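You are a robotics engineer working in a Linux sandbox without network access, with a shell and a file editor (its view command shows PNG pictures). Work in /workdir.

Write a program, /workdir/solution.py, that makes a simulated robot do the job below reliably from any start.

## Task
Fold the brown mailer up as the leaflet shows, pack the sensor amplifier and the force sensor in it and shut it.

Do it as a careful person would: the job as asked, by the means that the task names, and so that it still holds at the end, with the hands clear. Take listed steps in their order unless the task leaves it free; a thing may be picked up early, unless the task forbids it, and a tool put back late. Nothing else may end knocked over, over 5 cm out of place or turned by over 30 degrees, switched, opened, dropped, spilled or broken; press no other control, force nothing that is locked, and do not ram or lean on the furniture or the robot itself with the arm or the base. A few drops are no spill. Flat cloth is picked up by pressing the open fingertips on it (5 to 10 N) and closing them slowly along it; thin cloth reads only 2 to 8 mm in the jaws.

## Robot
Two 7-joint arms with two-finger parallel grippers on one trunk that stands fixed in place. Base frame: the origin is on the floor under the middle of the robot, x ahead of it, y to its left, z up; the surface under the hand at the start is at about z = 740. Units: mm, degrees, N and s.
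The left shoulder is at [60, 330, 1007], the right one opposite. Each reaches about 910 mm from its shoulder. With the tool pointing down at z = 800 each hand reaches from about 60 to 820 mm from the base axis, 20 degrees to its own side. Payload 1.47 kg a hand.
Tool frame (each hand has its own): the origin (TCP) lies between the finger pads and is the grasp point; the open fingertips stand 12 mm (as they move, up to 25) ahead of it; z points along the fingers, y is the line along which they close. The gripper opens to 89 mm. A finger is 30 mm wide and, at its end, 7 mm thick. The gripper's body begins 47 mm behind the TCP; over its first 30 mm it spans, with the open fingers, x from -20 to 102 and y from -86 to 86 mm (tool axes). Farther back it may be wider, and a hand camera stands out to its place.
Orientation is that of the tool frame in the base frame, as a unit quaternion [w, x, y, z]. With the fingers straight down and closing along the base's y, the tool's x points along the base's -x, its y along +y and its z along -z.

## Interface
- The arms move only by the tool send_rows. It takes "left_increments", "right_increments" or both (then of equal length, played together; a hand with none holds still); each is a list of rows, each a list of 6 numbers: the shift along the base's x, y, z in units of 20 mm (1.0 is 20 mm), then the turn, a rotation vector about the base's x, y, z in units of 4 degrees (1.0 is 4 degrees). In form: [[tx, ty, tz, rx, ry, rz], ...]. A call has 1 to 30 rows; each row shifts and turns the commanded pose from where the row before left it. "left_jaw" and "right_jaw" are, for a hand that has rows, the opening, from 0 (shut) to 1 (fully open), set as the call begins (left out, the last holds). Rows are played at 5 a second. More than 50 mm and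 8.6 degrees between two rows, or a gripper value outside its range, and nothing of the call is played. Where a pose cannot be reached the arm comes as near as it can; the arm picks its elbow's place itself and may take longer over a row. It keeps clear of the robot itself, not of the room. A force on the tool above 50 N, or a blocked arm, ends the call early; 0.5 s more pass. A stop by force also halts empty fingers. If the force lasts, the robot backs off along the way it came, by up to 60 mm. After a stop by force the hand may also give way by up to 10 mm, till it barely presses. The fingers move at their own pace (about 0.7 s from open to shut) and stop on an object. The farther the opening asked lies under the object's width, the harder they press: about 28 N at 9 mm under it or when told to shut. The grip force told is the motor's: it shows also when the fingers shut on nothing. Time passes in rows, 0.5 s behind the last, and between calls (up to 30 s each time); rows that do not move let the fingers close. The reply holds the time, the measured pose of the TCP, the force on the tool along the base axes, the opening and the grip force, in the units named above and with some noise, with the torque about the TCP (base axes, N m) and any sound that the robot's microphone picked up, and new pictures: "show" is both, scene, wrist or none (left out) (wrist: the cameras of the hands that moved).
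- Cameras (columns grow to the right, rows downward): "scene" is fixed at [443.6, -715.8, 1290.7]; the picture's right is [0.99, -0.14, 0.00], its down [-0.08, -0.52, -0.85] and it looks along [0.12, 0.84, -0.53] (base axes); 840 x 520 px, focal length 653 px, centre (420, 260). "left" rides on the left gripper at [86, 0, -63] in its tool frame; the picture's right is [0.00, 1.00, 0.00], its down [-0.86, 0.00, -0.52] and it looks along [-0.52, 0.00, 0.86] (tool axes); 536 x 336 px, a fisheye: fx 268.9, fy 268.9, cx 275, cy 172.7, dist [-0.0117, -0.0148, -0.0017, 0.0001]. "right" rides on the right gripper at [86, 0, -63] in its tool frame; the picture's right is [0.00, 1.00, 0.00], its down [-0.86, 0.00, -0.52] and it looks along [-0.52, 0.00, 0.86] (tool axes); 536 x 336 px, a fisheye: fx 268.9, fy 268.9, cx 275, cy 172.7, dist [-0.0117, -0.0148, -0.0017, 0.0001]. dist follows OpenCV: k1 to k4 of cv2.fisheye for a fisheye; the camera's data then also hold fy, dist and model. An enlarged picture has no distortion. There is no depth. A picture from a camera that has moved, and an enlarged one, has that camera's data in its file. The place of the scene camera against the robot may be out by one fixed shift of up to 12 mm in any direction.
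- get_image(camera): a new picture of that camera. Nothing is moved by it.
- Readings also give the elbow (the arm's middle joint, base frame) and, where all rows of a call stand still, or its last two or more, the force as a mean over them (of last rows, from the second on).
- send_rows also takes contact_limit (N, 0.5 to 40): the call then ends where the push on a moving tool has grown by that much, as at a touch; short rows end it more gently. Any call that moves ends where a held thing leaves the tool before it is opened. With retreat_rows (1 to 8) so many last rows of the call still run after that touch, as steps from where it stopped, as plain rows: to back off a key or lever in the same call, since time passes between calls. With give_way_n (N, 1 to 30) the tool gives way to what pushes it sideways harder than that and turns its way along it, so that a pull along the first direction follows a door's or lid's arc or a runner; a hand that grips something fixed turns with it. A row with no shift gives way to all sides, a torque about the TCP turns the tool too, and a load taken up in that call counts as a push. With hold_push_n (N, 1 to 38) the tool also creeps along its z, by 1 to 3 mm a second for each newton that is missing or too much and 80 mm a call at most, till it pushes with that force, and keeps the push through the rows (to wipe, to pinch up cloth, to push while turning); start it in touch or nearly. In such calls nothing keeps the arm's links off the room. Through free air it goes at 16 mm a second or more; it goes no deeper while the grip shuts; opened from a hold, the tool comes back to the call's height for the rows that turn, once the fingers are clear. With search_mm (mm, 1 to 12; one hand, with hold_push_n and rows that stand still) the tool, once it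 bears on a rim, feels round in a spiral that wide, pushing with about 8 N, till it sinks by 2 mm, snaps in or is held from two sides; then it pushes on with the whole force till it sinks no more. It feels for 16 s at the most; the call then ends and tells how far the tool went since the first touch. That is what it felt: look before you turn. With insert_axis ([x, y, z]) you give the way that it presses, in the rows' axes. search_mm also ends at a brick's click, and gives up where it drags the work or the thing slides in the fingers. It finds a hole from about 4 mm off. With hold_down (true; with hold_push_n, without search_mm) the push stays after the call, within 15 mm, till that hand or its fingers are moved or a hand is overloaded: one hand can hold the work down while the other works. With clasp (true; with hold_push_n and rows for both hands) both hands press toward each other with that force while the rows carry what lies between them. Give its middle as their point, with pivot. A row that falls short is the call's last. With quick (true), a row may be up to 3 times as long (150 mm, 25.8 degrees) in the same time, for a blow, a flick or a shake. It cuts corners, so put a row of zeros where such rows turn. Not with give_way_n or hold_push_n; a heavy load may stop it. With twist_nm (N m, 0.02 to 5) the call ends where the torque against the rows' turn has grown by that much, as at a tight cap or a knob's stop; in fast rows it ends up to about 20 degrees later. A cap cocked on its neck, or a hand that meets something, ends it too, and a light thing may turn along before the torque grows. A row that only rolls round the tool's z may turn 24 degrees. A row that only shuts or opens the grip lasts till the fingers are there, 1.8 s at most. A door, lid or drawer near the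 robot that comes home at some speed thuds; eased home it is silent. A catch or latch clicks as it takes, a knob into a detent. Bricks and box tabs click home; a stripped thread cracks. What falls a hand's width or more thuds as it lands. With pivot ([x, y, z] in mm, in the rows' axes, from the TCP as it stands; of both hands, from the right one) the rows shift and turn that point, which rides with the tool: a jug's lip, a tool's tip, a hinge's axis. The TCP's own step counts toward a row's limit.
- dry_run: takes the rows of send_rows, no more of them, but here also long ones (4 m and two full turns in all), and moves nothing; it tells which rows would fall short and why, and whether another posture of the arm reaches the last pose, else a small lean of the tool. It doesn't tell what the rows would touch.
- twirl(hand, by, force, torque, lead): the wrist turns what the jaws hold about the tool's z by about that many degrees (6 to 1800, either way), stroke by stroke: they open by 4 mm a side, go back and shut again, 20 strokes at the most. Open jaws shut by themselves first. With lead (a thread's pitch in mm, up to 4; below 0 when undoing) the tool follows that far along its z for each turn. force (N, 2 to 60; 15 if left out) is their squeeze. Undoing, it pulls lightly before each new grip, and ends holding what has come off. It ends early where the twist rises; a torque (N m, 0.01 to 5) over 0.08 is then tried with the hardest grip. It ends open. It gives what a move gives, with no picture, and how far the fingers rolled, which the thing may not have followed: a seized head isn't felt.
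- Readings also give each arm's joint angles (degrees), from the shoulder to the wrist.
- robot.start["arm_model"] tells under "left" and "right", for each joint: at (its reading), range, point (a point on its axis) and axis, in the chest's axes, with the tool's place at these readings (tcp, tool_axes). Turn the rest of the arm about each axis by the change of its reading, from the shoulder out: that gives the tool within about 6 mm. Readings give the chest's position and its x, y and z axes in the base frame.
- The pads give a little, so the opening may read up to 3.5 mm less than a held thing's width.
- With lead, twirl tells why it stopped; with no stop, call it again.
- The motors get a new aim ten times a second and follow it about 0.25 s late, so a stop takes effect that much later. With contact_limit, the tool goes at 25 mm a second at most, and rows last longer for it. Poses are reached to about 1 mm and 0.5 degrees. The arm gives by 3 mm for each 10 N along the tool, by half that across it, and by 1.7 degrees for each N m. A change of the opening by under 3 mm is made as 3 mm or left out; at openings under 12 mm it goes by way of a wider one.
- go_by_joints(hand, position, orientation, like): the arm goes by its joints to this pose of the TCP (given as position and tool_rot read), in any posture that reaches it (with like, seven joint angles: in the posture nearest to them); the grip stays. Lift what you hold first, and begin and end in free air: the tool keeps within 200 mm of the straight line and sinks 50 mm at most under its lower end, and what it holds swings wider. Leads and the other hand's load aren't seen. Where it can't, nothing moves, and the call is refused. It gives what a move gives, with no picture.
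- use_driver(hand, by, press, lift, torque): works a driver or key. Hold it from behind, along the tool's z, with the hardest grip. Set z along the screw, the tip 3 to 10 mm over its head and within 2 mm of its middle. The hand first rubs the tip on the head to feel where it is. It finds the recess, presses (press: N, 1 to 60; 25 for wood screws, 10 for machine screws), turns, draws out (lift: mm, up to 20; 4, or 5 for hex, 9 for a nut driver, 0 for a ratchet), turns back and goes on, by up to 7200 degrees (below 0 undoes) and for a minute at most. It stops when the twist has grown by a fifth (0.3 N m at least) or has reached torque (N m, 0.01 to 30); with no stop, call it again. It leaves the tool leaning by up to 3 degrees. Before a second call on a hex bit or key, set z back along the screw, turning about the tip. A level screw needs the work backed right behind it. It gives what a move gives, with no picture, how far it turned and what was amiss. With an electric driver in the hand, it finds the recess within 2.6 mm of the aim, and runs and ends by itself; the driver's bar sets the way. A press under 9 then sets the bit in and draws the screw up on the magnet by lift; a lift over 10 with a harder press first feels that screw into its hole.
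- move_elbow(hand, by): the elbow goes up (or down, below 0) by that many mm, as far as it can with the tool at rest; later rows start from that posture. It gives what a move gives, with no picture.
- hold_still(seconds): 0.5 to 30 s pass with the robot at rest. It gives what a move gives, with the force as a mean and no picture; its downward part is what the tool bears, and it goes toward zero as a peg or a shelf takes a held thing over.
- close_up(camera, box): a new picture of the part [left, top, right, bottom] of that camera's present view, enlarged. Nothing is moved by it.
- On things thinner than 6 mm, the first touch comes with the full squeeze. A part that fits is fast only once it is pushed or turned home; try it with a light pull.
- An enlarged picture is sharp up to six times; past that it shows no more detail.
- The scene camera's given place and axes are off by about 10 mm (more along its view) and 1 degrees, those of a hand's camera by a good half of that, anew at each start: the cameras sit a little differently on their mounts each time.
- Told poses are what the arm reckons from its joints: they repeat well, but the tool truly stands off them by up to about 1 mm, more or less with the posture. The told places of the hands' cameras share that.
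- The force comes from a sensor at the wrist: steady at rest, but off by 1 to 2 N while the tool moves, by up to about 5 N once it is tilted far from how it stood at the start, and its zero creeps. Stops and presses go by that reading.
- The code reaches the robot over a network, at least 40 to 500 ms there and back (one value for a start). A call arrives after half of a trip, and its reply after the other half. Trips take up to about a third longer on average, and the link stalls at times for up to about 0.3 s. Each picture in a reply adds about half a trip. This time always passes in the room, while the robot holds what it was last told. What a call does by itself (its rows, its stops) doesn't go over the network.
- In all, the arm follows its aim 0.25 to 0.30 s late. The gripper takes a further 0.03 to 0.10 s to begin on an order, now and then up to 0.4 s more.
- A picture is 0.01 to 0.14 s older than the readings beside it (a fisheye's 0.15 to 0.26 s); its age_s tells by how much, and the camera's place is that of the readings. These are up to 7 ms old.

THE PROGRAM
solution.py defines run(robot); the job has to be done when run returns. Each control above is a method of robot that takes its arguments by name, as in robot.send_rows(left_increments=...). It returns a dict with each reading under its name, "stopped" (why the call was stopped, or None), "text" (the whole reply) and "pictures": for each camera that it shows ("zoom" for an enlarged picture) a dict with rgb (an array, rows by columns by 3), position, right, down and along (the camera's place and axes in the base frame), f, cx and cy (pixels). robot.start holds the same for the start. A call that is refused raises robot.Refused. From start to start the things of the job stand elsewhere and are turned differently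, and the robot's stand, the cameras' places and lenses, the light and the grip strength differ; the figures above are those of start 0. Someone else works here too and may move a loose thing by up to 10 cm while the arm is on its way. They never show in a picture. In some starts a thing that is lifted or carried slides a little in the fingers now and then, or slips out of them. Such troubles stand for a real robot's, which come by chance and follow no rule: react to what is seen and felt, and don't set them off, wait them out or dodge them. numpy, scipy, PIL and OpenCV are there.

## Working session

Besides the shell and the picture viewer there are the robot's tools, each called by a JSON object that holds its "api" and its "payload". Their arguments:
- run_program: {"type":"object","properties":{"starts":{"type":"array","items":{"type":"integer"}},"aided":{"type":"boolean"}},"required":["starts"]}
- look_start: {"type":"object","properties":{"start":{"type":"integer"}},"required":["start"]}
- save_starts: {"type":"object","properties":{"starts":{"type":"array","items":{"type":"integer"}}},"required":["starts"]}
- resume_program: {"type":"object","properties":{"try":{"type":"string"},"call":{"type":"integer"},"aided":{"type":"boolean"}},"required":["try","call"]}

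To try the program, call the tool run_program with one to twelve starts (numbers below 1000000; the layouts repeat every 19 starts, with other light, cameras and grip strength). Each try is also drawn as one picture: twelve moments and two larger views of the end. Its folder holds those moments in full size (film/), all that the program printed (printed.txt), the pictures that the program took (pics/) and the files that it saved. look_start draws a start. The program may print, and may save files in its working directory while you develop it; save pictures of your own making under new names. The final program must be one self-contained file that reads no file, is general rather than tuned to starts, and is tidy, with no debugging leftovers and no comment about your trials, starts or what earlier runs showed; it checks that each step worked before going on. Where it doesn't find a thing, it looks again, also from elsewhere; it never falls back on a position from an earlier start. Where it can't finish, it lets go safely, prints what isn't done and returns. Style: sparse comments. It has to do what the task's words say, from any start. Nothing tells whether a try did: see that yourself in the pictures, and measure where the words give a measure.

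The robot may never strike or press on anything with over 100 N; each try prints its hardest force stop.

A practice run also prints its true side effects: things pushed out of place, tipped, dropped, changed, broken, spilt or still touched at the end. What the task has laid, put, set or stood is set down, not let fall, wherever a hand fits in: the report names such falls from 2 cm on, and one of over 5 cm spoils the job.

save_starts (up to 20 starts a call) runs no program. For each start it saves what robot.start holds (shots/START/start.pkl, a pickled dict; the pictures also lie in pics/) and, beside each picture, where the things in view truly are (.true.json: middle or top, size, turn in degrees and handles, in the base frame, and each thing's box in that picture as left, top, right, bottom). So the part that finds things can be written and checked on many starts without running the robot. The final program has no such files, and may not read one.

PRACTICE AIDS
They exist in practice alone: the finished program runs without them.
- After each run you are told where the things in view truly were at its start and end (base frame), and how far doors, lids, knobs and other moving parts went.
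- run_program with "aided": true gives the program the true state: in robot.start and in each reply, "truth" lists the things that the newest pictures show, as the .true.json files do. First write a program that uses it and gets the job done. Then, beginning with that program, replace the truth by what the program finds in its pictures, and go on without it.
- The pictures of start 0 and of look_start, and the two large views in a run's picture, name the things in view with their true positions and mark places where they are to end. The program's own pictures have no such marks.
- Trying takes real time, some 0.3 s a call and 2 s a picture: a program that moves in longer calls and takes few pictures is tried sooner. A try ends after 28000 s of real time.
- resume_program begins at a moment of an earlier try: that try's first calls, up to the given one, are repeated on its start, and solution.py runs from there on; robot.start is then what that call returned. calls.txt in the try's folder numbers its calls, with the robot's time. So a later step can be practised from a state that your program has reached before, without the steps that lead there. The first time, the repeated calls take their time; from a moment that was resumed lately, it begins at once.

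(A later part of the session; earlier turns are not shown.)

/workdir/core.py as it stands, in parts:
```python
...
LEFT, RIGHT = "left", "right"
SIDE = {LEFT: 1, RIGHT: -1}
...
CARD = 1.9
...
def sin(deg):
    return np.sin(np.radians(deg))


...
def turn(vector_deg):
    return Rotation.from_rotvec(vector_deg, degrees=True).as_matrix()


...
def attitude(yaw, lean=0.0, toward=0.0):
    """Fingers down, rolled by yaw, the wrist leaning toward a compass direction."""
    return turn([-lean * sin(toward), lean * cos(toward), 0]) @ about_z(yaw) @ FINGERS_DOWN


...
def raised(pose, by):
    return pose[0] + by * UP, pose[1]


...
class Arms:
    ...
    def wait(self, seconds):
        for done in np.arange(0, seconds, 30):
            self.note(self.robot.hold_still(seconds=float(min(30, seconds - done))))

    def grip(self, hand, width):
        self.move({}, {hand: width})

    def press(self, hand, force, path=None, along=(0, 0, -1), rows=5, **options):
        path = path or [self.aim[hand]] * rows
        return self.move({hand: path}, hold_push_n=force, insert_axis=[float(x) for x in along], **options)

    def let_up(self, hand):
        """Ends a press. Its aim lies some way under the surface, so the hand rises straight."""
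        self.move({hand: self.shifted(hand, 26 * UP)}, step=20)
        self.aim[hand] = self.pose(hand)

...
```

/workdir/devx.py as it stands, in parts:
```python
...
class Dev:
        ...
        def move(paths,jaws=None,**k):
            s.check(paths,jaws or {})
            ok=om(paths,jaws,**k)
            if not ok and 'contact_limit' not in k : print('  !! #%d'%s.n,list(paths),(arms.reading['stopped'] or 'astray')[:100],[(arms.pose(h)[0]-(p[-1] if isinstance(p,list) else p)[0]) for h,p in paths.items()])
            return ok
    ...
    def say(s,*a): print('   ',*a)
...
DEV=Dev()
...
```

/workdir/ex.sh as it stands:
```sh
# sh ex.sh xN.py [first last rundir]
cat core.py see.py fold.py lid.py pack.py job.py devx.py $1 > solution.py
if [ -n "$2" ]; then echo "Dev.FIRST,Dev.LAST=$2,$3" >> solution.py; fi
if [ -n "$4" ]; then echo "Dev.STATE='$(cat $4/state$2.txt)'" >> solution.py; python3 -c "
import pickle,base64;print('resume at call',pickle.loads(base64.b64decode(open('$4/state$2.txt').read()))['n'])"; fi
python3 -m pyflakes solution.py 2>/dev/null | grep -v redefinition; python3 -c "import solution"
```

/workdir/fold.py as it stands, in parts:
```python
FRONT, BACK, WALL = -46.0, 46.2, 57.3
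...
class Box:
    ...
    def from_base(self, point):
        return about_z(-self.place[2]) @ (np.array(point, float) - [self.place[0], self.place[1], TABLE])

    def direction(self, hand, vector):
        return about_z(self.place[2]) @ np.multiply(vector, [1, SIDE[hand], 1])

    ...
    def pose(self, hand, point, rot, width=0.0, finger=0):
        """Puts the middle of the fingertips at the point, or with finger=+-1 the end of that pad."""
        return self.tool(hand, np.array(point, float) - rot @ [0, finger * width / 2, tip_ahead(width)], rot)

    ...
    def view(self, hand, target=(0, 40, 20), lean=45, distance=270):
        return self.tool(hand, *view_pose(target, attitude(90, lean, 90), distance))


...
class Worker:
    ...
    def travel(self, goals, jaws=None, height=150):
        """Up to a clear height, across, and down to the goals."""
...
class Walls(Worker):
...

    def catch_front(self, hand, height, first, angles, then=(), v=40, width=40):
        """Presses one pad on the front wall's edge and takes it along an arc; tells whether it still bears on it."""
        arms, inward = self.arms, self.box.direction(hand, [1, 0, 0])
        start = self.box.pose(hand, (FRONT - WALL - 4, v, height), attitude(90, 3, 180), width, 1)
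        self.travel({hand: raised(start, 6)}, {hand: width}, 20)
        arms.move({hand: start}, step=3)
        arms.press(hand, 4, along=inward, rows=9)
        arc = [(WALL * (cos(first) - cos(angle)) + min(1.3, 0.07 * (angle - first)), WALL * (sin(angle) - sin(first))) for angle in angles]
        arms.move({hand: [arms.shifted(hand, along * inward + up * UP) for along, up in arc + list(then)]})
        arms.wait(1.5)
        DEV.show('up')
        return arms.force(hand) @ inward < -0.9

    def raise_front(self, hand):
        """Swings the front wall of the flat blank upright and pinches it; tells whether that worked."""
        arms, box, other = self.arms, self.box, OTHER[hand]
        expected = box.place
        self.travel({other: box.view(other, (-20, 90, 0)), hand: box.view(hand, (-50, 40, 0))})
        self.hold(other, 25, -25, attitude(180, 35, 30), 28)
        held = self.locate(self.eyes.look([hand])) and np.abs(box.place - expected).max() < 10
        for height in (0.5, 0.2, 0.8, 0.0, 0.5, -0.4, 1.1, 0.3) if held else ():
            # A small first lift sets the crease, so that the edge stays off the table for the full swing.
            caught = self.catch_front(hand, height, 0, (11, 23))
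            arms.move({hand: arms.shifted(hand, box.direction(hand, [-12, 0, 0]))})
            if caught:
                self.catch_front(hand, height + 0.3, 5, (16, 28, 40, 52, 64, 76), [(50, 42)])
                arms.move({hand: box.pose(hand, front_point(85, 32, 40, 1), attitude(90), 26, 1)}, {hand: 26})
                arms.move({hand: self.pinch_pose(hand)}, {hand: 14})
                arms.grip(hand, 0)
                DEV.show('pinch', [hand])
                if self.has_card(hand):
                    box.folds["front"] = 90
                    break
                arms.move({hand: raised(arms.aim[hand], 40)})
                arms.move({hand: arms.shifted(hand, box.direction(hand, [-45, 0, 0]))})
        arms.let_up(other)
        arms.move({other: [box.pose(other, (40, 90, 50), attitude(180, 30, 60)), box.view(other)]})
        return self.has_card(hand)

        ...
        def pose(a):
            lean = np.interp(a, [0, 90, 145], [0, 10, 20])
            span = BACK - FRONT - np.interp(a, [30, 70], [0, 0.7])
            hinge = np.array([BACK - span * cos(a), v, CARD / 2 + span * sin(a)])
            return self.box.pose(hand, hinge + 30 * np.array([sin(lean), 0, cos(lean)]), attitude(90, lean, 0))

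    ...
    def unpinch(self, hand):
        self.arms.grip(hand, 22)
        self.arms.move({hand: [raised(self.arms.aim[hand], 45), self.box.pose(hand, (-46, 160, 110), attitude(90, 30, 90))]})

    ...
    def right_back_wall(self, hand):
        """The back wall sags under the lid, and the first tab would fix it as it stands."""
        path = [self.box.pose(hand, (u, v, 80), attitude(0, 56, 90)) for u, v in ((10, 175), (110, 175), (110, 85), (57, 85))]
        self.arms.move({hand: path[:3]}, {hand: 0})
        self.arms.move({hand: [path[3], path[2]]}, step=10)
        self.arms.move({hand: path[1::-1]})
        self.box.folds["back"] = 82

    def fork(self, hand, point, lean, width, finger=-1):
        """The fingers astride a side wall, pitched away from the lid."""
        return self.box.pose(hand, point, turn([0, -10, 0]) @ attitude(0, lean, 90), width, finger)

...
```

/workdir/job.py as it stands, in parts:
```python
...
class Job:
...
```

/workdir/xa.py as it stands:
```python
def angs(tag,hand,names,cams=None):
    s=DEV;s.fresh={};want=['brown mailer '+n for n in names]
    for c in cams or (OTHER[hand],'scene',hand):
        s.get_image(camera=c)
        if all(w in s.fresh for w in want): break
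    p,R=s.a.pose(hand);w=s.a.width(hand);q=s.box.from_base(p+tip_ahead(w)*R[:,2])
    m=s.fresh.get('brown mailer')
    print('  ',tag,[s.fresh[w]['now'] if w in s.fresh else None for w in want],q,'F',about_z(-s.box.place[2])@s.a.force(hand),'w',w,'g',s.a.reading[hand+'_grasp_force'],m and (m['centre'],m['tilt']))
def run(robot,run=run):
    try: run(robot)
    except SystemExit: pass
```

```bash
cd /workdir; for r in runs/059_*; do echo $r; sed -n '/== 1/,$p' $r/dev.txt | sed 's/lean 3 over 0.07 (6, 12) v 40 w 40//; s/  */ /g' | grep -v "left the tool"; done
```

```text
runs/059_start34
== 1 raise_walls #112 t186 gap 77 slack 98
#119 [481.7 -65.1 0.8] err [-0.2 -0.3 -0.1] q0.84 
touch [-88.3 -40.5 2. ] [-0.4 -1.9 2.2] edge 350.0
touch [-108.4 -40. -0. ] [ 0.4 -0.8 1.8] edge 350.0
h -0.8 push 4 | fz0 1.7 [-103.3 -39.8 -0.1] [-3.3 -1.3 3.7] -> [-3.9 1.1 -0.8] CAUGHT
h -0.8 push 6 | fz0 0.9 [-102.7 -40.1 0.2] [-6. -1.2 2.7] -> [-6.4 0.6 -0.9] CAUGHT
h -0.8 push 4 | fz0 1.9 [-102.6 -40. 0.1] [-3.3 -0.7 3.6] -> [-3.8 0.8 -1.3] CAUGHT
h -0.4 push 4 | fz0 1.9 [-102.3 -39.8 0.2] [-2.7 -0.2 2.8] -> [-0.1 -0.1 -0.5] 
h -0.4 push 6 | fz0 0.4 [-102. -40. -0.] [-7.2 -0.6 2.6] -> [-6.7 1.1 -0.9] CAUGHT
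h -0.4 push 4 | fz0 -0.4 [-101.7 -40.3 0. ] [-3.7 -0.6 0.9] -> [-4.8 0. -0.9] CAUGHT
h -0.0 push 4 | fz0 0.3 [-101.7 -40.2 0.2] [-4. 0.2 1. ] -> [-5. 0.2 -0.8] CAUGHT
h -0.0 push 6 | fz0 -0.5 [-101.2 -39.7 0.2] [-6. 0.4 1.9] -> [-6.3 0.9 -0.4] CAUGHT
h -0.0 push 4 | fz0 -0.5 [-101.3 -40.2 0.1] [-4.5 -0.2 1.2] -> [-4.7 0.1 -1. ] CAUGHT
h 0.4 push 4 | fz0 -0.4 [-100.9 -39.7 0.4] [-3.8 -0.8 0.7] -> [-4.5 0.4 -1. ] CAUGHT
h 0.4 push 6 | fz0 -0.4 [-101. -39.8 0.4] [-6.2 0.3 1.7] -> [-6.2 0.3 -1.3] CAUGHT
h 0.4 push 4 | fz0 -0.6 [-100.8 -39.8 0.2] [-3.8 -0.1 0.9] -> [-5.2 0.7 -0.9] CAUGHT
h 0.8 push 4 | fz0 -0.7 [-100.4 -39.8 0.6] [-3.6 -0.3 0.5] -> [-4.2 0.7 -0.9] CAUGHT
h 0.8 push 6 | fz0 -0.5 [-99.3 -40.5 1.2] [-6.1 -1.6 2.4] -> [-6.1 0.4 -1.2] CAUGHT
h 0.8 push 4 | fz0 -0.4 [-100.2 -40.1 0.6] [-4. 0.2 -0.7] -> [-4.7 0.8 -1.6] CAUGHT
runs/059_start38
== 1 raise_walls #121 t197 gap 91 slack 98
#128 [465.9 -43.5 2.7] err [-0.4 -0.8 -0.1] q0.85 
touch [-88.3 -39.8 1.9] [ 0. -0.8 2. ] edge 350.0
touch [-108.8 -40. -0.2] [-0.3 -1.9 2.9] edge 350.0
h -1.0 push 4 | fz0 2.6 [-103. -39.5 -0.1] [-3.7 -0.9 4.3] -> [-3.9 0.9 -0.4] CAUGHT
h -1.0 push 6 | fz0 2.3 [-102.7 -39.6 -0. ] [-6.4 -1.1 5.5] -> [-5.8 0.7 0.3] CAUGHT
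h -1.0 push 4 | fz0 2.2 [-102.1 -39.7 -0.1] [-3.2 -0.6 4.4] -> [-3.5 0. -0.4] CAUGHT
h -0.6 push 4 | fz0 0.3 [-102. -40.1 0.1] [-4. -0.4 1.6] -> [-5.1 0.5 -0.3] CAUGHT
h -0.6 push 6 | fz0 1.8 [-101.9 -40. 0.1] [-5.3 -1. 3.3] -> [-5.9 0.7 -0.1] CAUGHT
h -0.6 push 4 | fz0 1.0 [-101.7 -40.2 0.1] [-3.8 -0.1 3.1] -> [-3.9 0. -0.5] CAUGHT
h -0.2 push 4 | fz0 0.0 [-101.6 -39.5 0.2] [-3.9 -0.4 1.5] -> [-5.1 0.6 -0.3] CAUGHT
h -0.2 push 6 | fz0 1.5 [-101.2 -39.9 0. ] [-5.5 0.1 2.5] -> [-6.3 0.3 -0.2] CAUGHT
h -0.2 push 4 | fz0 0.3 [-100.9 -40.1 0.7] [-4.3 -0.3 1.4] -> [-4.9 0.1 -0.5] CAUGHT
h 0.2 push 4 | fz0 0.3 [-101. -39.9 0.1] [-4. 0.3 1.3] -> [-4.6 0.2 -0.7] CAUGHT
h 0.2 push 6 | fz0 0.2 [-100.6 -40.4 0.2] [-5.9 -1.3 3.2] -> [-6.2 0.4 0. ] CAUGHT
h 0.2 push 4 | fz0 0.2 [-100.6 -39.8 0.4] [-4.2 0.7 1.7] -> [-4.3 0.2 -0.4] CAUGHT
h 0.6 push 4 | fz0 0.3 [-99.8 -39.9 1.1] [-4. -0.1 1.7] -> [-4. 0.3 -0.2] CAUGHT
h 0.6 push 6 | fz0 0.3 [-100.1 -40.6 0.7] [-5.7 -0.8 2.8] -> [-7. 0.5 0.2] CAUGHT
h 0.6 push 4 | fz0 0.2 [-99.3 -39.6 1. ] [-3.5 0.1 1.6] -> [-3.9 0.3 -0.7] CAUGHT
runs/059_start42
== 1 raise_walls #177 t324 gap 91 slack 98
#184 [469. -55.4 -0.3] err [-1.1 1.5 -0. ] q0.84 
touch [-88.5 -39.9 3.8] [-0.8 -2.2 5.7] edge 350.0
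touch [-108.5 -40.3 2. ] [-0.8 -1.6 6.1] edge 350.0
h 1.2 push 4 | fz0 2.2 [-102.2 -39.9 2. ] [-1.7 0. 2.8] -> [ 0.1 0. -0.3] 
h 1.2 push 6 | fz0 1.2 [-101.9 -39.6 2. ] [-6.8 0.2 4.6] -> [-5. 0.3 -0.5] CAUGHT
h 1.2 push 4 | fz0 1.5 [-101.3 -39.7 1.8] [-2.9 0.3 3.1] -> [ 0. 0.1 -0.3] 
h 1.6 push 4 | fz0 0.7 [-101. -39.7 2.2] [-3.4 0.3 3.2] -> [-3.2 0.3 -1.1] CAUGHT
h 1.6 push 6 | fz0 1.2 [-100.6 -39.9 2. ] [-6.9 0.1 4.9] -> [-5.8 1.5 -0.3] CAUGHT
h 1.6 push 4 | fz0 1.6 [-100.2 -40. 2.2] [-3.6 0.9 0.5] -> [-5.4 0.2 -0.6] CAUGHT
h 2.0 push 4 | fz0 0.9 [-99.9 -39.9 2.1] [-3.5 0.6 0.9] -> [-5. 0.1 -0.5] CAUGHT
h 2.0 push 6 | fz0 -0.2 [-99.7 -40. 2. ] [-5.1 0. 2.2] -> [-5.6 1.1 -0.3] CAUGHT
h 2.0 push 4 | fz0 -0.1 [-99.6 -39.8 2.1] [-3.5 0.4 1.2] -> [-4.3 1.3 -0.6] CAUGHT
h 2.4 push 4 | fz0 -0.2 [-99.4 -40.1 2.2] [-4.2 0.9 0.9] -> [-4.9 1.4 -0.3] CAUGHT
h 2.4 push 6 | fz0 0.0 [-99.1 -40.2 2.1] [-6. -0.6 2.2] -> [-6.4 0.3 -0.3] CAUGHT
h 2.4 push 4 | fz0 0.1 [-98.7 -40. 2.7] [-3.8 0.5 0.7] -> [-4.6 1. -0.7] CAUGHT
h 2.8 push 4 | fz0 0.0 [-98.7 -39.7 2.7] [-4.5 0.8 1.3] -> [-4.4 1.4 -0.8] CAUGHT
h 2.8 push 6 | fz0 -0.1 [-98.2 -39.9 2.4] [-6. 1.7 1.8] -> [-6.2 0.7 -0.4] CAUGHT
h 2.8 push 4 | fz0 0.0 [-98. -40.2 2.9] [-3.5 0.5 0.8] -> [-4.5 0.1 -0.7] CAUGHT
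runs/059_start44
== 1 raise_walls #98 t152 gap 91 slack 98
#105 [468.3 -54.4 -0.4] err [-0.8 -0.5 -0.3] q0.85 
touch [-88.8 -40.1 2. ] [-0.6 -0.7 2.9] edge 350.0
touch [-109. -40. 0.4] [ 0.2 -0.6 3.5] edge 350.0
h -0.4 push 4 | fz0 3.3 [-102.2 -40. 0.4] [-3.4 0.9 3.9] -> [-3.8 0.7 0.1] CAUGHT
h -0.4 push 6 | fz0 2.5 [-101.6 -39.9 0.2] [-6.6 -0.4 6. ] -> [ 0.1 -0.1 0.5] 
h -0.4 push 4 | fz0 2.4 [-101.6 -40. 0.7] [-3.7 0.1 4.2] -> [-4. 0.4 0.4] CAUGHT
h 0.0 push 4 | fz0 1.9 [-101.3 -39.9 0.6] [-3.2 1.2 1.7] -> [-4.5 0.7 0.3] CAUGHT
h 0.0 push 6 | fz0 2.8 [-101.1 -39.9 0.4] [-4.9 0.2 3.6] -> [-5.2 1.1 0.1] CAUGHT
h 0.0 push 4 | fz0 1.8 [-100.8 -40.8 0.3] [-3.6 -0.8 2.4] -> [-4. -0.1 0.2] CAUGHT
h 0.4 push 4 | fz0 0.7 [-100.6 -39.6 0.9] [-4. 1.6 1.4] -> [-5. 1.2 0.5] CAUGHT
h 0.4 push 6 | fz0 0.9 [-100.1 -39.4 0.8] [-5.9 0.3 3.4] -> [-6.4 0.6 0.7] CAUGHT
h 0.4 push 4 | fz0 0.9 [-100.2 -40.1 0.8] [-4.4 -0.9 2.5] -> [-4.8 0.7 0.3] CAUGHT
h 0.8 push 4 | fz0 1.0 [-100.1 -40.5 0.3] [-4.1 -0.4 1.2] -> [-4.5 1. 0.3] CAUGHT
h 0.8 push 6 | fz0 1.1 [-99.9 -40.4 0.4] [-5.8 0.5 1.3] -> [-6.4 0.5 0.8] CAUGHT
h 0.8 push 4 | fz0 1.0 [-99.7 -39.9 0.5] [-3.9 0.4 1.2] -> [-4.2 0.2 0.4] CAUGHT
h 1.2 push 4 | fz0 0.7 [-99.7 -40.2 0.7] [-3.9 -1.2 2.2] -> [-4.5 0.3 0.7] CAUGHT
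h 1.2 push 6 | fz0 1.0 [-88.5 -39.8 2.1] [-0.9 0.1 3.5] -> [0.5 0. 0.6] 
h 1.2 push 4 | fz0 1.0 [-99.2 -40.2 1.1] [-3.9 -0.9 2.4] -> [-4.7 1.2 0.7] CAUGHT
```

```bash
cd /workdir; sed -n '/== 3/,$p' runs/056_start36/dev.txt | cut -c1-200; for r in runs/056_* runs/055_*; do echo $r $(sed -n '/== 3/,/== 4/p' $r/dev.txt | grep -m1 -o "back [0-9/]*") $(sed -n '/== 3/,/== 4/p' $r/dev.txt | grep -o "seat [RL]\|slid [RL] \[[^]]*\]\|click\|as was asked" | awk '{if($1=="slid")printf "| %s z%s ",$2,$NF; else printf "%s ", $1}'); done
```

```text
== 3 roll_sides #218 t383 gap 84 slack 156
#224 [470.3 -53.4  -0.3] err [ 0.2  0.5 -0.1] q1.06 back 84/83 lid -1/0
     Rfe 82 Rwing 2
#227 [470.2 -53.3  -0.3] err [ 0.1  0.6 -0.1] q1.07 back 84/83 lid -1/0
  #245 row 6 (right hand): the force on the tool changed by as much as was asked; the commanded pose now l
   slid R [ 3.3 -77.3 24.9] F[ 0. -1.1 0.6] w6.5
   eased R [ 3.6 -77.1 24.9] F[-0.8 -1.8 2.7] w6.5
   seat R [ -3. -64.4 54.4] F[-2.4 2.1 12.6] w0.0
   seat R [ -2.8 -62.1 53.6] F[-5.1 2.6 20.6] w0.0
   seat R [ -2.5 -60.4 53.2] F[-5.2 3.9 24.4] w0.0
   seat R [ -2.1 -59.2 52.5] F[-5.9 3.9 30.6] w0.0
   seat R [ -2.2 -57.7 51.9] F[-5.8 5.4 34.3] w0.0
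    other folds [('right outer', 88, 43), ('right top', 90, 89), ('right inner', 90, 90), ('lid', -7, -7)] [59.5 57.2 72.9]
#263 [471.7 -57.3   0.3] err [-1.3 -0.3  0.3] q0.73 right outer 43/42 right top 89/42 right inner 90/63 lid -7
   slid R [ 4.4 -77. 9.2] F[ 0.6 -6.9 33.4] w6.5
   eased R [ 0.6 -79.3 9.4] F[ 2.2 -1.5 4.1] w6.5
   seat R [ -3. -64.1 54.4] F[-1.5 2.9 13.1] w0.0
   seat R [ -2.9 -62.2 53.3] F[-2.3 4.2 18.9] w0.0
   seat R [ -3. -58.9 52.3] F[-3. 6.1 24.5] w0.0
   seat R [ -2.8 -57.5 51.5] F[-4.2 6.9 30.6] w0.0
   seat R [ -3. -55.6 50.6] F[-6.2 7.2 36.4] w0.0
    other folds [('right outer', 90, 52), ('right top', 90, 88), ('right inner', 90, 90), ('lid', -6, -6)] [42.7 60.8 73.7]
#300 [471.4 -80.    1. ] err [-1.3  0.  -0. ] q0.74 right outer 52/52 right top 88/39 right inner 90/66 lid -6
   slid R [ 4.3 -77.5 8.5] F[ 1. -8.3 32.3] w6.5
   eased R [ 0.1 -79. 8.4] F[ 3.4 -2.4 2.1] w6.5
   seat R [ -3. -67.1 50.7] F[-3.4 -2.2 13.8] w0.0
   seat R [ -2.8 -66.8 50.4] F[-4.6 -3.3 18.3] w0.0
   seat R [ -2.6 -66.7 50.1] F[-7.1 -5.5 27.8] w0.0
   seat R [ -2.4 -66.4 49.9] F[-6.3 -5.5 31.6] w0.0
   seat R [ -2.2 -65.8 49.8] F[-7.4 -7. 37. ] w0.0
#336 [472.1 -80.6   1.1] err [-0.2 -0.6  0.1] q0.94 right outer 89/90 right top 90/81 right inner 90/99 lid -5
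     Rbe 90 Rfe 89
Stopped because the right wall's tab would not click in. Not done: rolling the side walls over; packing the amplifier and the force sensor; folding the lid's wings and tuck; shutting the lid.
runs/056_start30 back 84/83 | R z10.2] click seat click | L z]
runs/056_start31 back 84/83 | R z9.8] seat seat seat seat click seat click | L z10.3]
runs/056_start33 back 84/84 | R z17.9] seat click seat click | L z9.2]
runs/056_start34 back 85/84 | R z10.1] click click | L z10.5]
runs/056_start35 back 84/83 | R z9.4] seat seat seat click seat click | L z10.4]
runs/056_start36 back 84/83 as | R z24.9] seat seat seat seat seat | R z9.2] seat seat seat seat seat | R z8.5] seat seat seat seat seat click
runs/056_start37 back 84/84 as | R z] seat click seat click | L z11.4]
runs/056_start38 back 84/83 | R z8.6] seat seat click seat click | L z9.2]
runs/056_start42
runs/056_start44 back 84/84 | R z10.3] seat seat seat click seat click | L z10.8]
runs/055_start20 back 85/84 | R z22.7] click | L z29.3] click seat
runs/055_start28 back 84/83 | R z] seat seat seat seat seat | R z19.9] seat seat seat seat seat click | R z20.4] click | L z23.5]
runs/055_start3 back 85/84 | R z26.6] click seat | L z29.4] click seat
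runs/055_start30 back 84/83 | R z25.7] seat seat seat seat seat | R z27.7] seat seat seat seat seat | R z25.9] seat seat seat seat seat click
runs/055_start31 back 83/83 | R z27.2] seat seat seat seat seat | R z29.2] seat seat seat seat seat | R z28.9] seat seat seat seat seat click
runs/055_start32 back 84/83 | R z23.8] seat seat seat seat seat | R z19.8] seat seat seat seat click seat click | L z20.3]
runs/055_start33 back 84/84 | R z28.7] seat click seat click | L z29.1]
runs/055_start34 back 84/83 | R z25.7] seat seat seat seat seat | R z29.3] seat seat seat seat seat | R z20.3] seat seat seat seat seat click
runs/055_start35 back 85/84 | R z20.4] seat seat seat seat seat | R z26.7] seat seat seat seat seat click
runs/055_start36 back 85/84 | R z] seat seat seat seat seat | R z28.7] | R z23.3] click
runs/055_start37 back 85/84 | R z27.9] seat seat seat seat seat | R z27.7] seat seat seat seat seat | R z] click
```

```bash
cd /workdir; python3 - <<'EOF'
s=open('fold.py').read()
s=s.replace('''    def catch_front(self, hand, height, first, angles, then=(), v=40, width=40):
        """Presses one pad on the front wall's edge and takes it along an arc; tells whether it still bears on it."""
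        arms, inward = self.arms, self.box.direction(hand, [1, 0, 0])
        start = self.box.pose(hand, (FRONT - WALL - 4, v, height), attitude(90, 3, 180), width, 1)
        self.travel({hand: raised(start, 6)}, {hand: width}, 20)
''','''    def pad_pose(self, hand, u, height):
        return self.box.pose(hand, (u, 40, height), attitude(90, 3, 180), 40, 1)

    def feel_table(self, hand):
        """The told height at which the pad would meet the table, felt on the mailer's base."""
        on_card = self.pad_pose(hand, 0, CARD)
        self.travel({hand: raised(on_card, 10)}, {hand: 40}, 60)
        self.arms.move({hand: raised(on_card, 3)}, step=10)
        self.arms.press(hand, 3, rows=8)
        height = self.arms.pose(hand)[0][2] - on_card[0][2]
        self.arms.let_up(hand)
        DEV.say('table', height)
        return np.clip(height, -3, 3)

    def catch_front(self, hand, height, first, angles, then=()):
        """Presses one pad on the front wall's edge and takes it along an arc; tells whether it still bears on it."""
        arms, inward = self.arms, self.box.direction(hand, [1, 0, 0])
        start = self.pad_pose(hand, FRONT - WALL - 4, height)
        self.travel({hand: raised(start, 6)}, {hand: 40}, 20)
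''')
s=s.replace('''        self.travel({other: box.view(other, (-20, 90, 0)), hand: box.view(hand, (-50, 40, 0))})
''','''        self.travel({other: box.view(other, (-20, 90, 0))})
        table = self.feel_table(hand)
        self.travel({hand: box.view(hand, (-50, 40, 0))})
''')
s=s.replace('''        for height in (0.5, 0.2, 0.8, 0.0, 0.5, -0.4, 1.1, 0.3) if held else ():''','''        for height in table + np.array([0.3, 0.6, 0, 0.3, 1, -0.4]) if held else ():''')
open('fold.py','w').write(s)
EOF
cat > x7.py <<'EOF'
NM=['right outer wall','right wall top','right inner wall','back wall','front wall','right back ear','right front ear']
def A(tag): angs(tag,RIGHT,NM,(LEFT,'scene',RIGHT))
def pinch_side(self, hand):
    arms = self.arms
    A('curled')
    for v, z, lean, width in ((37, 46, 16, 50), (42, 30, 8, 43), (50, 18, 2, 33), (58, 13, 0, 24)):
        arms.move({hand: self.fork(hand, (0, v, z), lean, width)}, {hand: width}, step=10)
    A('w24')
    arms.move({hand: self.fork(hand, (0, 77.5, 14), 0, 6, 0)}, {hand: 0})
    arms.wait(0.5)
    A('pinched')
    arms.grip(hand, 9)
    A('w9')
    arms.move({hand: self.fork(hand, (0, 78, 31), 0, 9, 0)}, step=8)
    A('up')
    arms.grip(hand, 0)
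    A('regrip')
    for z in (23,15,8):
        arms.move({hand: self.fork(hand, (0, 78, z), 0, 6, 0)}, step=4, contact_limit=40)
        A('slid')
    arms.press(hand, 3, rows=4)
    A('eased')
    arms.grip(hand,12)
    A('w12')
    arms.grip(hand,20)
    A('w20')
    arms.move({hand: self.fork(hand, (-3, 78.2, 72), 0, 20, 0)})
    A('off')
    raise SystemExit
Walls.pinch_side=pinch_side
EOF
cat xa.py >> x7.py; sh ex.sh x7.py 3 3 runs/056_start36
```

```text
resume at call 218
```

{"api": "resume_program", "payload": {"try": "056_start36", "call": 218, "aided": true}}

```text
start 36: the program ran to its end; ended at 433 s after 47 calls; force stops 0; side effects: mailer front is still touched; picture: runs/060_start36/film.png
truly, at the start (base frame, mm): brown mailer middle [517.0, 63.0, 741.0], turned -96.0 degrees; sensor amplifier middle [739.0, 337.0, 748.0], turned -39.0 degrees; brown mailer inside top [521.0, 63.0, 742.0], turned -96.0 degrees; force sensor middle [666.0, -116.0, 749.0], turned 62.0 degrees; brown mailer right inner wall middle [500.0, -108.0, 741.0], turned to -0.0 degrees (shut 90.0, open 0.0); brown mailer right wall top middle [503.0, -78.0, 741.0], turned to -0.0 degrees (shut 90.0, open 0.0); brown mailer right front ear middle [435.0, -28.0, 741.0], turned to -0.0 degrees (shut 90.0, open 0.0); brown mailer right outer wall middle [506.0, -46.0, 741.0], turned to -0.0 degrees (shut 90.0, open 0.0); brown mailer right back ear middle [580.0, -42.0, 741.0], turned to 0.0 degrees (shut 90.0, open 0.0); brown mailer front wall middle [443.0, 70.0, 741.0], turned to 0.0 degrees (shut 90.0, open 0.0); brown mailer right lid wing middle [657.0, -45.0, 741.0], turned to 0.0 degrees (shut 90.0, open 0.0); brown mailer back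 wall middle [592.0, 56.0, 741.0], turned to -0.0 degrees (shut 90.0, open 0.0); brown mailer lid middle [665.0, 48.0, 741.0], turned to -0.0 degrees (shut 90.0, open 0.0); brown mailer left front ear middle [454.0, 168.0, 741.0], turned to -0.0 degrees (shut 90.0, open 0.0)
truly, at the end (base frame, mm): brown mailer middle [470.0, -53.0, 741.0], turned -90.0 degrees; sensor amplifier middle [469.0, 340.0, 748.0], turned -180.0 degrees; brown mailer inside top [474.0, -53.0, 742.0], turned -90.0 degrees; force sensor middle [685.0, -169.0, 749.0], turned 43.0 degrees; brown mailer right wall top middle [470.0, -132.0, 800.0], turned to 78.7 degrees (shut 90.0, open 0.0); brown mailer left front ear middle [442.0, 28.0, 769.0], turned to 82.6 degrees (shut 90.0, open 0.0); brown mailer front wall middle [423.0, -53.0, 770.0], turned to 87.2 degrees (shut 90.0, open 0.0); brown mailer right inner wall middle [470.0, -129.0, 772.0], turned to 100.5 degrees (shut 90.0, open 0.0); brown mailer right outer wall middle [470.0, -134.0, 770.0], turned to 89.5 degrees (shut 90.0, open 0.0); brown mailer right front ear middle [442.0, -132.0, 769.0], turned to 89.4 degrees (shut 90.0, open 0.0); brown mailer right lid wing middle [533.0, -147.0, 843.0], turned to 1.4 degrees (shut 90.0, open 0.0); brown mailer right back ear middle [501.0, -132.0, 771.0], turned to 89.5 degrees (shut 90.0, open 0.0); brown mailer left back ear middle [502.0, 28.0, 771.0], turned to 82.4 degrees (shut 90.0, open 0.0); brown mailer left outer wall middle [470.0, 57.0, 741.0], turned to 0.7 degrees (shut 90.0, open 0.0); brown mailer lid middle [534.0, -53.0, 842.0], turned to -0.0 degrees (shut 90.0, open 0.0); brown mailer back wall middle [521.0, -53.0, 770.0], turned to 79.9 degrees (shut 90.0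, open 0.0)
truly, parts that move: brown mailer right inner wall turns from 90 (shut) to 0 (open) degrees: -0 at the start, -0 to 110.1 on the way, 100.5 at the end; brown mailer right wall top turns from 90 (shut) to 0 (open) degrees: -0 at the start, -0 to 83.3 on the way, 78.7 at the end; brown mailer right front ear turns from 90 (shut) to 0 (open) degrees: -0 at the start, -4.5 to 144.4 on the way, 89.4 at the end; brown mailer right outer wall turns from 90 (shut) to 0 (open) degrees: -0 at the start, -3.1 to 90.4 on the way, 89.5 at the end; brown mailer right back ear turns from 90 (shut) to 0 (open) degrees: 0 at the start, 0 to 143.7 on the way, 89.5 at the end; brown mailer front wall turns from 90 (shut) to 0 (open) degrees: 0 at the start, -33.5 to 141.8 on the way, 87.2 at the end; brown mailer right lid wing turns from 90 (shut) to 0 (open) degrees: 0 at the start, 0 to 1.5 on the way, 1.4 at the end; brown mailer back wall turns from 90 (shut) to 0 (open) degrees: -0 at the start, -0 to 88.7 on the way, 79.9 at the end
```

```bash
cd /workdir; cut -c1-200 runs/060_start36/dev.txt
```

```text
== 3 roll_sides #218 t383 gap 999 slack 999
#224 [470.6 -53.2  -0.3] err [ 0.4  0.7 -0.1] q1.06 back 84/83 lid -1/-0
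     Lbe 82 Lfe 83 Rbe 81 Rfe 82 Rwing 2 front 87
#227 [470.5 -53.3  -0.3] err [ 0.4  0.7 -0.1] q1.06 back 84/83 lid -1/-0
   curled [90.3, 75.6, 15.8, 79.2, 87.0, 89.8, 89.8] [  2.2 -63.8  49.9] F [-0.3  0.1  0.9] w 55.9 g 0.1 ([470.0, -54.0, 741.0], 0)
   w24 [89.6, 81.2, 79.7, 79.8, 87.0, 89.9, 89.4] [  0.1 -70.3  13.5] F [-0.1 -0.7  0.2] w 22.8 g 1.4 ([470.0, -53.0, 741.0], 0)
   pinched [90.0, 72.1, 108.2, 79.8, 87.2, 89.5, 89.5] [ -0.5 -78.3  13.5] F [-0.1 -2.9  0.5] w 6.5 g 18.9 ([470.0, -53.0, 741.0], 0)
   w9 [90.1, 71.2, 105.4, 79.8, 87.1, 89.5, 89.5] [ -0.6 -77.6  13.6] F [ 0.1 -0.9 -0.2] w 9.2 g 0.5 ([470.0, -54.0, 741.0], 0)
   up [89.6, 69.0, 106.1, 79.3, 91.4, 89.3, 89.4] [  0.5 -78.   30.5] F [-1.  -0.9 -1.3] w 9.5 g 1.1 ([470.0, -54.0, 745.0], 5)
   regrip [89.9, 70.1, 110.1, 79.3, 91.4, 89.4, 89.4] [  0.6 -78.6  30.2] F [ 0.1 -2.   0.2] w 6.5 g 26.6 ([470.0, -53.0, 745.0], 5)
   slid [90.1, 70.3, 109.9, 79.3, 91.4, 89.5, 89.5] [  0.7 -77.7  28.6] F [-1.5 -5.1 13.2] w 6.5 g 26.9 ([470.0, -52.0, 744.0], 4)
   slid [90.4, 70.4, 109.8, 79.3, 87.1, 89.9, 89.8] [  3.1 -77.2  24.5] F [-0.9 -7.  20.4] w 6.5 g 27.2 ([470.0, -52.0, 741.0], 0)
   slid [90.1, 82.1, 98.4, 79.6, 86.9, 89.5, 89.5] [  4.6 -77.   10.8] F [ -1.2 -10.2  40.5] w 6.5 g 27.1 ([471.0, -52.0, 741.0], 0)
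   eased [89.6, 83.3, 97.2, 79.8, 87.2, 89.3, 89.4] [  0.7 -79.   10.5] F [ 2.7 -3.3  3.4] w 6.5 g 26.4 ([468.0, -53.0, 741.0], 0)
   w12 [89.5, 78.9, 100.3, 79.9, 87.2, 89.5, 89.4] [ -2.8 -78.4   8. ] F [-0.4 -0.   0. ] w 12.4 g 0.0 ([470.0, -54.0, 741.0], 0)
   w20 [89.5, 78.7, 100.5, 79.9, 87.2, 89.5, 89.4] [ -2.8 -78.5   8. ] F [-0.4 -0.1  0. ] w 20.4 g 0.1 ([470.0, -54.0, 741.0], 0)
   off [89.5, 78.7, 100.5, 79.9, 87.2, 89.5, 89.4] [ -4.7 -78.5  71. ] F [ 0.  -0.1 -0.1] w 20.4 g 0.0 ([470.0, -53.0, 741.0], 0)
```

```bash
cd /workdir; tail -n 2 runs/060_start36/calls.txt; cat > x8.py <<'EOF'
NM=['right outer wall','right wall top','right inner wall','back wall','front wall','right back ear','right front ear']
def A(tag): angs(tag,RIGHT,NM,(LEFT,'scene',RIGHT))
def roll_sides(self):
    w=self.walls;arms=self.arms;box=self.box;hand=RIGHT
    arms.aim={h:arms.pose(h) for h in SIDE}
    arms.move({hand: [box.pose(hand, (-20, 130, 100), attitude(0, 30, 90))]})
    w.right_back_wall(RIGHT)
    A('nudged')
    w.unpinch(LEFT)
    A('unpinched')
    def pose(v, z):
        return self.box.pose(hand, (-3, v, z), turn([0, -10, 0]) @ attitude(0, 12, 270))
    arms.move({hand: [box.pose(hand, (-20, 130, 100), attitude(0, 30, 90)),pose(62, 72)]}, {hand: 0})
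    arms.move({hand: [pose(62, 55), pose(68, 54)]}, step=8)
    clicks=arms.clicks
    for force in (8, 14, 20, 26, 32, 37):
        arms.press(hand, force, rows=5, hold_down=True)
        A('seat')
        if arms.clicks > clicks:
            break
    arms.let_up(hand)
    A('off')
    raise SystemExit
Job.roll_sides=roll_sides
EOF
cat xa.py >> x8.py; sh ex.sh x8.py 3 3 runs/056_start36
```

```text
264 432.8 s send_rows
265 432.9 s get_image
resume at call 218
```

{"api": "resume_program", "payload": {"try": "060_start36", "call": 265, "aided": true}}

```text
start 36: the program ran to its end; ended at 452 s after 18 calls; force stops 0; side effects: none; picture: runs/061_start36/film.png
truly, at the start (base frame, mm): brown mailer middle [517.0, 63.0, 741.0], turned -96.0 degrees; sensor amplifier middle [739.0, 337.0, 748.0], turned -39.0 degrees; brown mailer inside top [521.0, 63.0, 742.0], turned -96.0 degrees; force sensor middle [666.0, -116.0, 749.0], turned 62.0 degrees; brown mailer right inner wall middle [500.0, -108.0, 741.0], turned to -0.0 degrees (shut 90.0, open 0.0); brown mailer right wall top middle [503.0, -78.0, 741.0], turned to -0.0 degrees (shut 90.0, open 0.0); brown mailer right front ear middle [435.0, -28.0, 741.0], turned to -0.0 degrees (shut 90.0, open 0.0); brown mailer right outer wall middle [506.0, -46.0, 741.0], turned to -0.0 degrees (shut 90.0, open 0.0); brown mailer right back ear middle [580.0, -42.0, 741.0], turned to 0.0 degrees (shut 90.0, open 0.0); brown mailer front wall middle [443.0, 70.0, 741.0], turned to 0.0 degrees (shut 90.0, open 0.0); brown mailer right lid wing middle [657.0, -45.0, 741.0], turned to 0.0 degrees (shut 90.0, open 0.0); brown mailer back wall middle [592.0, 56.0, 741.0], turned to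 -0.0 degrees (shut 90.0, open 0.0); brown mailer lid middle [665.0, 48.0, 741.0], turned to -0.0 degrees (shut 90.0, open 0.0); brown mailer left front ear middle [454.0, 168.0, 741.0], turned to -0.0 degrees (shut 90.0, open 0.0)
truly, at the end (base frame, mm): brown mailer middle [470.0, -53.0, 741.0], turned -90.0 degrees; sensor amplifier middle [469.0, 340.0, 748.0], turned -180.0 degrees; brown mailer inside top [474.0, -53.0, 742.0], turned -90.0 degrees; force sensor middle [685.0, -169.0, 749.0], turned 43.0 degrees; brown mailer right wall top middle [470.0, -132.0, 799.0], turned to 89.4 degrees (shut 90.0, open 0.0); brown mailer right lid wing middle [517.0, -147.0, 844.0], turned to 1.4 degrees (shut 90.0, open 0.0); brown mailer right inner wall middle [470.0, -129.0, 771.0], turned to 89.8 degrees (shut 90.0, open 0.0); brown mailer right outer wall middle [470.0, -134.0, 770.0], turned to 89.5 degrees (shut 90.0, open 0.0); brown mailer right front ear middle [443.0, -132.0, 769.0], turned to 89.4 degrees (shut 90.0, open 0.0); brown mailer right back ear middle [497.0, -132.0, 769.0], turned to 89.4 degrees (shut 90.0, open 0.0); brown mailer lid middle [517.0, -53.0, 844.0], turned to 1.3 degrees (shut 90.0, open 0.0); brown mailer front wall middle [423.0, -53.0, 770.0], turned to 87.8 degrees (shut 90.0, open 0.0); brown mailer back wall middle [517.0, -53.0, 770.0], turned to 88.7 degrees (shut 90.0, open 0.0); brown mailer tuck flap middle [517.0, -53.0, 915.0], turned to 0.5 degrees (shut 90.0, open 0.0); brown mailer left lid wing middle [518.0, 40.0, 844.0], turned to -0.0 degrees (shut 90.0, open 0.0); brown mailer left inner wall middle [470.0, 119.0, 743.0], turned to 0.2 degrees (shut 90.0, open 0.0)
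truly, parts that move: brown mailer right inner wall turns from 90 (shut) to 0 (open) degrees: -0 at the start, -0 to 110.1 on the way, 89.8 at the end; brown mailer right wall top turns from 90 (shut) to 0 (open) degrees: -0 at the start, -0 to 90 on the way, 89.4 at the end; brown mailer right front ear turns from 90 (shut) to 0 (open) degrees: -0 at the start, -0 to 90.1 on the way, 89.4 at the end; brown mailer right outer wall turns from 90 (shut) to 0 (open) degrees: -0 at the start, -0 to 90.4 on the way, 89.5 at the end; brown mailer right back ear turns from 90 (shut) to 0 (open) degrees: 0 at the start, 0 to 90 on the way, 89.4 at the end; brown mailer front wall turns from 90 (shut) to 0 (open) degrees: 0 at the start, 0 to 91.4 on the way, 87.8 at the end; brown mailer right lid wing turns from 90 (shut) to 0 (open) degrees: 0 at the start, 0 to 1.5 on the way, 1.4 at the end; brown mailer back wall turns from 90 (shut) to 0 (open) degrees: -0 at the start, -0 to 90 on the way, 88.7 at the end
```

```bash
cd /workdir; cut -c1-200 runs/061_start36/dev.txt
```

```text
== 3 roll_sides #218 t433 gap 999 slack 999
   nudged [89.6, 78.5, None, 89.9, 87.0, None, 89.4] [   9.6 -175.3   80.1] F [-0.8 -0.  -0.3] w 0.0 g 20.0 ([470.0, -53.0, 741.0], 0)
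   unpinched [89.6, 78.5, 100.6, None, None, 89.4, 89.4] [  10.1 -174.6   80. ] F [-0.2  0.1 -0.2] w 0.0 g 19.6 ([470.0, -53.0, 741.0], 0)
  #233 heard: click
   seat [90.4, 90.0, 89.8, 88.7, 87.2, 90.0, 90.1] [ -2.5 -66.7  49.9] F [-1.1 -0.8  8.3] w 0.0 g 20.1 ([470.0, -53.0, 741.0], 0)
   off [89.5, 89.4, 89.8, 88.7, 87.8, 89.4, 89.4] [ -3.4 -68.3  72.1] F [-0.2  0.1 -0.1] w 0.0 g 19.7 ([470.0, -53.0, 741.0], 0)
```

```bash
cd /workdir; awk '{print $1,$4}' runs/060_start36/calls.txt | sed -n 226,250p | tr '\n' ' '; cat > x9.py <<'EOF'
NM=['right outer wall','right wall top','right inner wall','back wall']
def A(tag): angs(tag,RIGHT,NM,(LEFT,'scene',RIGHT))
def roll_sides(job):
    self=job.walls;arms=job.arms;box=job.box;hand=RIGHT
    arms.aim={h:arms.pose(h) for h in SIDE}
    def at(pitch,z=31): return box.pose(hand,(-15*sin(pitch+10),78,z),turn([0,pitch,0])@attitude(0),6)
    A('start')
    arms.grip(hand, 11)
    arms.move({hand: at(-10)}, step=8)
    A('up')
    arms.grip(hand, 0)
    arms.press(hand,28,rows=6)
    A('pressed')
    for k in range(3):
        z=box.from_base(arms.aim[hand][0])[2]-box.from_base(at(-10)[0])[2]
        arms.press(hand,28,[raised(at(p),z) for p in (-14,-18,-14,-10)])
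        A('wiggle')
    arms.press(hand, 3, rows=4)
    A('eased')
    arms.grip(hand,20)
    A('w20')
    raise SystemExit
Job.roll_sides=roll_sides
EOF
cat xa.py >> x9.py; sh ex.sh x9.py 3 3 runs/056_start36
```

```text
226 hold_still 227 get_image 228 send_rows 229 send_rows 230 send_rows 231 send_rows 232 send_rows 233 send_rows 234 send_rows 235 send_rows 236 get_image 237 send_rows 238 send_rows 239 send_rows 240 send_rows 241 get_image 242 send_rows 243 hold_still 244 get_image 245 send_rows 246 get_image 247 send_rows 248 get_image 249 send_rows 250 get_image resume at call 218
```

{"api": "resume_program", "payload": {"try": "060_start36", "call": 244, "aided": true}}

```text
start 36: the program ran to its end; ended at 432 s after 17 calls; force stops 0; side effects: mailer front is still touched; picture: runs/062_start36/film.png
truly, at the start (base frame, mm): brown mailer middle [517.0, 63.0, 741.0], turned -96.0 degrees; sensor amplifier middle [739.0, 337.0, 748.0], turned -39.0 degrees; brown mailer inside top [521.0, 63.0, 742.0], turned -96.0 degrees; force sensor middle [666.0, -116.0, 749.0], turned 62.0 degrees; brown mailer right inner wall middle [500.0, -108.0, 741.0], turned to -0.0 degrees (shut 90.0, open 0.0); brown mailer right wall top middle [503.0, -78.0, 741.0], turned to -0.0 degrees (shut 90.0, open 0.0); brown mailer right front ear middle [435.0, -28.0, 741.0], turned to -0.0 degrees (shut 90.0, open 0.0); brown mailer right outer wall middle [506.0, -46.0, 741.0], turned to -0.0 degrees (shut 90.0, open 0.0); brown mailer right back ear middle [580.0, -42.0, 741.0], turned to 0.0 degrees (shut 90.0, open 0.0); brown mailer front wall middle [443.0, 70.0, 741.0], turned to 0.0 degrees (shut 90.0, open 0.0); brown mailer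 right lid wing middle [657.0, -45.0, 741.0], turned to 0.0 degrees (shut 90.0, open 0.0); brown mailer back wall middle [592.0, 56.0, 741.0], turned to -0.0 degrees (shut 90.0, open 0.0); brown mailer lid middle [665.0, 48.0, 741.0], turned to -0.0 degrees (shut 90.0, open 0.0); brown mailer left front ear middle [454.0, 168.0, 741.0], turned to -0.0 degrees (shut 90.0, open 0.0)
truly, at the end (base frame, mm): brown mailer middle [470.0, -54.0, 741.0], turned -90.0 degrees; sensor amplifier middle [469.0, 340.0, 748.0], turned -180.0 degrees; brown mailer inside top [474.0, -54.0, 742.0], turned -90.0 degrees; force sensor middle [685.0, -169.0, 749.0], turned 43.0 degrees; brown mailer right inner wall middle [469.0, -130.0, 772.0], turned to 104.9 degrees (shut 90.0, open 0.0); brown mailer right outer wall middle [469.0, -135.0, 770.0], turned to 89.6 degrees (shut 90.0, open 0.0); brown mailer right wall top middle [469.0, -133.0, 800.0], turned to 74.2 degrees (shut 90.0, open 0.0); brown mailer right front ear middle [442.0, -132.0, 769.0], turned to 89.4 degrees (shut 90.0, open 0.0); brown mailer right back ear middle [501.0, -133.0, 772.0], turned to 89.3 degrees (shut 90.0, open 0.0); brown mailer left front ear middle [442.0, 27.0, 769.0], turned to 82.6 degrees (shut 90.0, open 0.0); brown mailer front wall middle [422.0, -54.0, 770.0], turned to 87.3 degrees (shut 90.0, open 0.0); brown mailer left back ear middle [502.0, 27.0, 771.0], turned to 82.4 degrees (shut 90.0, open 0.0); brown mailer left outer wall middle [470.0, 56.0, 741.0], turned to 0.7 degrees (shut 90.0, open 0.0); brown mailer right lid wing middle [534.0, -148.0, 843.0], turned to 1.4 degrees (shut 90.0, open 0.0); brown mailer back wall middle [521.0, -54.0, 770.0], turned to 79.3 degrees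 (shut 90.0, open 0.0); brown mailer left wall top middle [470.0, 87.0, 742.0], turned to 1.0 degrees (shut 90.0, open 0.0)
truly, parts that move: brown mailer right inner wall turns from 90 (shut) to 0 (open) degrees: -0 at the start, -0 to 111.1 on the way, 104.9 at the end; brown mailer right wall top turns from 90 (shut) to 0 (open) degrees: -0 at the start, -0 to 81.2 on the way, 74.2 at the end; brown mailer right front ear turns from 90 (shut) to 0 (open) degrees: -0 at the start, -0 to 89.8 on the way, 89.4 at the end; brown mailer right outer wall turns from 90 (shut) to 0 (open) degrees: -0 at the start, -0 to 90.4 on the way, 89.6 at the end; brown mailer right back ear turns from 90 (shut) to 0 (open) degrees: 0 at the start, 0 to 89.9 on the way, 89.3 at the end; brown mailer front wall turns from 90 (shut) to 0 (open) degrees: 0 at the start, 0 to 91.4 on the way, 87.3 at the end; brown mailer right lid wing turns from 90 (shut) to 0 (open) degrees: 0 at the start, 0 to 1.5 on the way, 1.4 at the end; brown mailer back wall turns from 90 (shut) to 0 (open) degrees: -0 at the start, -0 to 83.5 on the way, 79.3 at the end
```

```bash
cd /workdir; cut -c1-200 runs/062_start36/dev.txt
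```

```text
== 3 roll_sides #218 t419 gap 999 slack 999
   start [90.0, 72.1, 108.2, 79.8] [ -0.3 -78.2  13.7] F [-0.2 -2.9  0.7] w 6.5 g 19.8 ([470.0, -53.0, 741.0], 0)
   up [89.4, 68.7, 103.1, 79.1] [  0.3 -76.8  30. ] F [-1.3 -1.  -1.5] w 11.6 g 1.0 ([470.0, -54.0, 745.0], 5)
   pressed [90.4, 69.1, 111.0, 79.1] [  3.1 -77.1  24.2] F [-3.3 -8.7 27.1] w 6.5 g 26.9 ([471.0, -52.0, 741.0], 0)
   wiggle [89.8, 71.1, 109.2, 79.2] [  3.1 -77.5  21.6] F [ 1.  -3.5 21.9] w 6.5 g 27.0 ([470.0, -52.0, 741.0], 0)
   wiggle [89.7, 73.1, 107.2, 79.3] [  3.  -77.4  19. ] F [ 5.  -1.6 21.7] w 6.5 g 27.2 ([470.0, -52.0, 741.0], 0)
   wiggle [89.7, 75.0, 105.4, 79.3] [  2.4 -77.7  16.2] F [ 6.1 -0.8 21.5] w 6.5 g 27.0 ([470.0, -52.0, 741.0], 0)
   eased [89.7, 75.3, 105.1, 79.3] [ -2.  -80.2  16.6] F [ 3.  -1.2  4.6] w 6.5 g 26.8 ([467.0, -55.0, 741.0], 0)
   w20 [89.6, 74.2, 104.9, 79.3] [ -2.  -80.1  16.4] F [-0.5 -0.  -0.1] w 20.4 g 0.1 ([470.0, -54.0, 741.0], 0)
```

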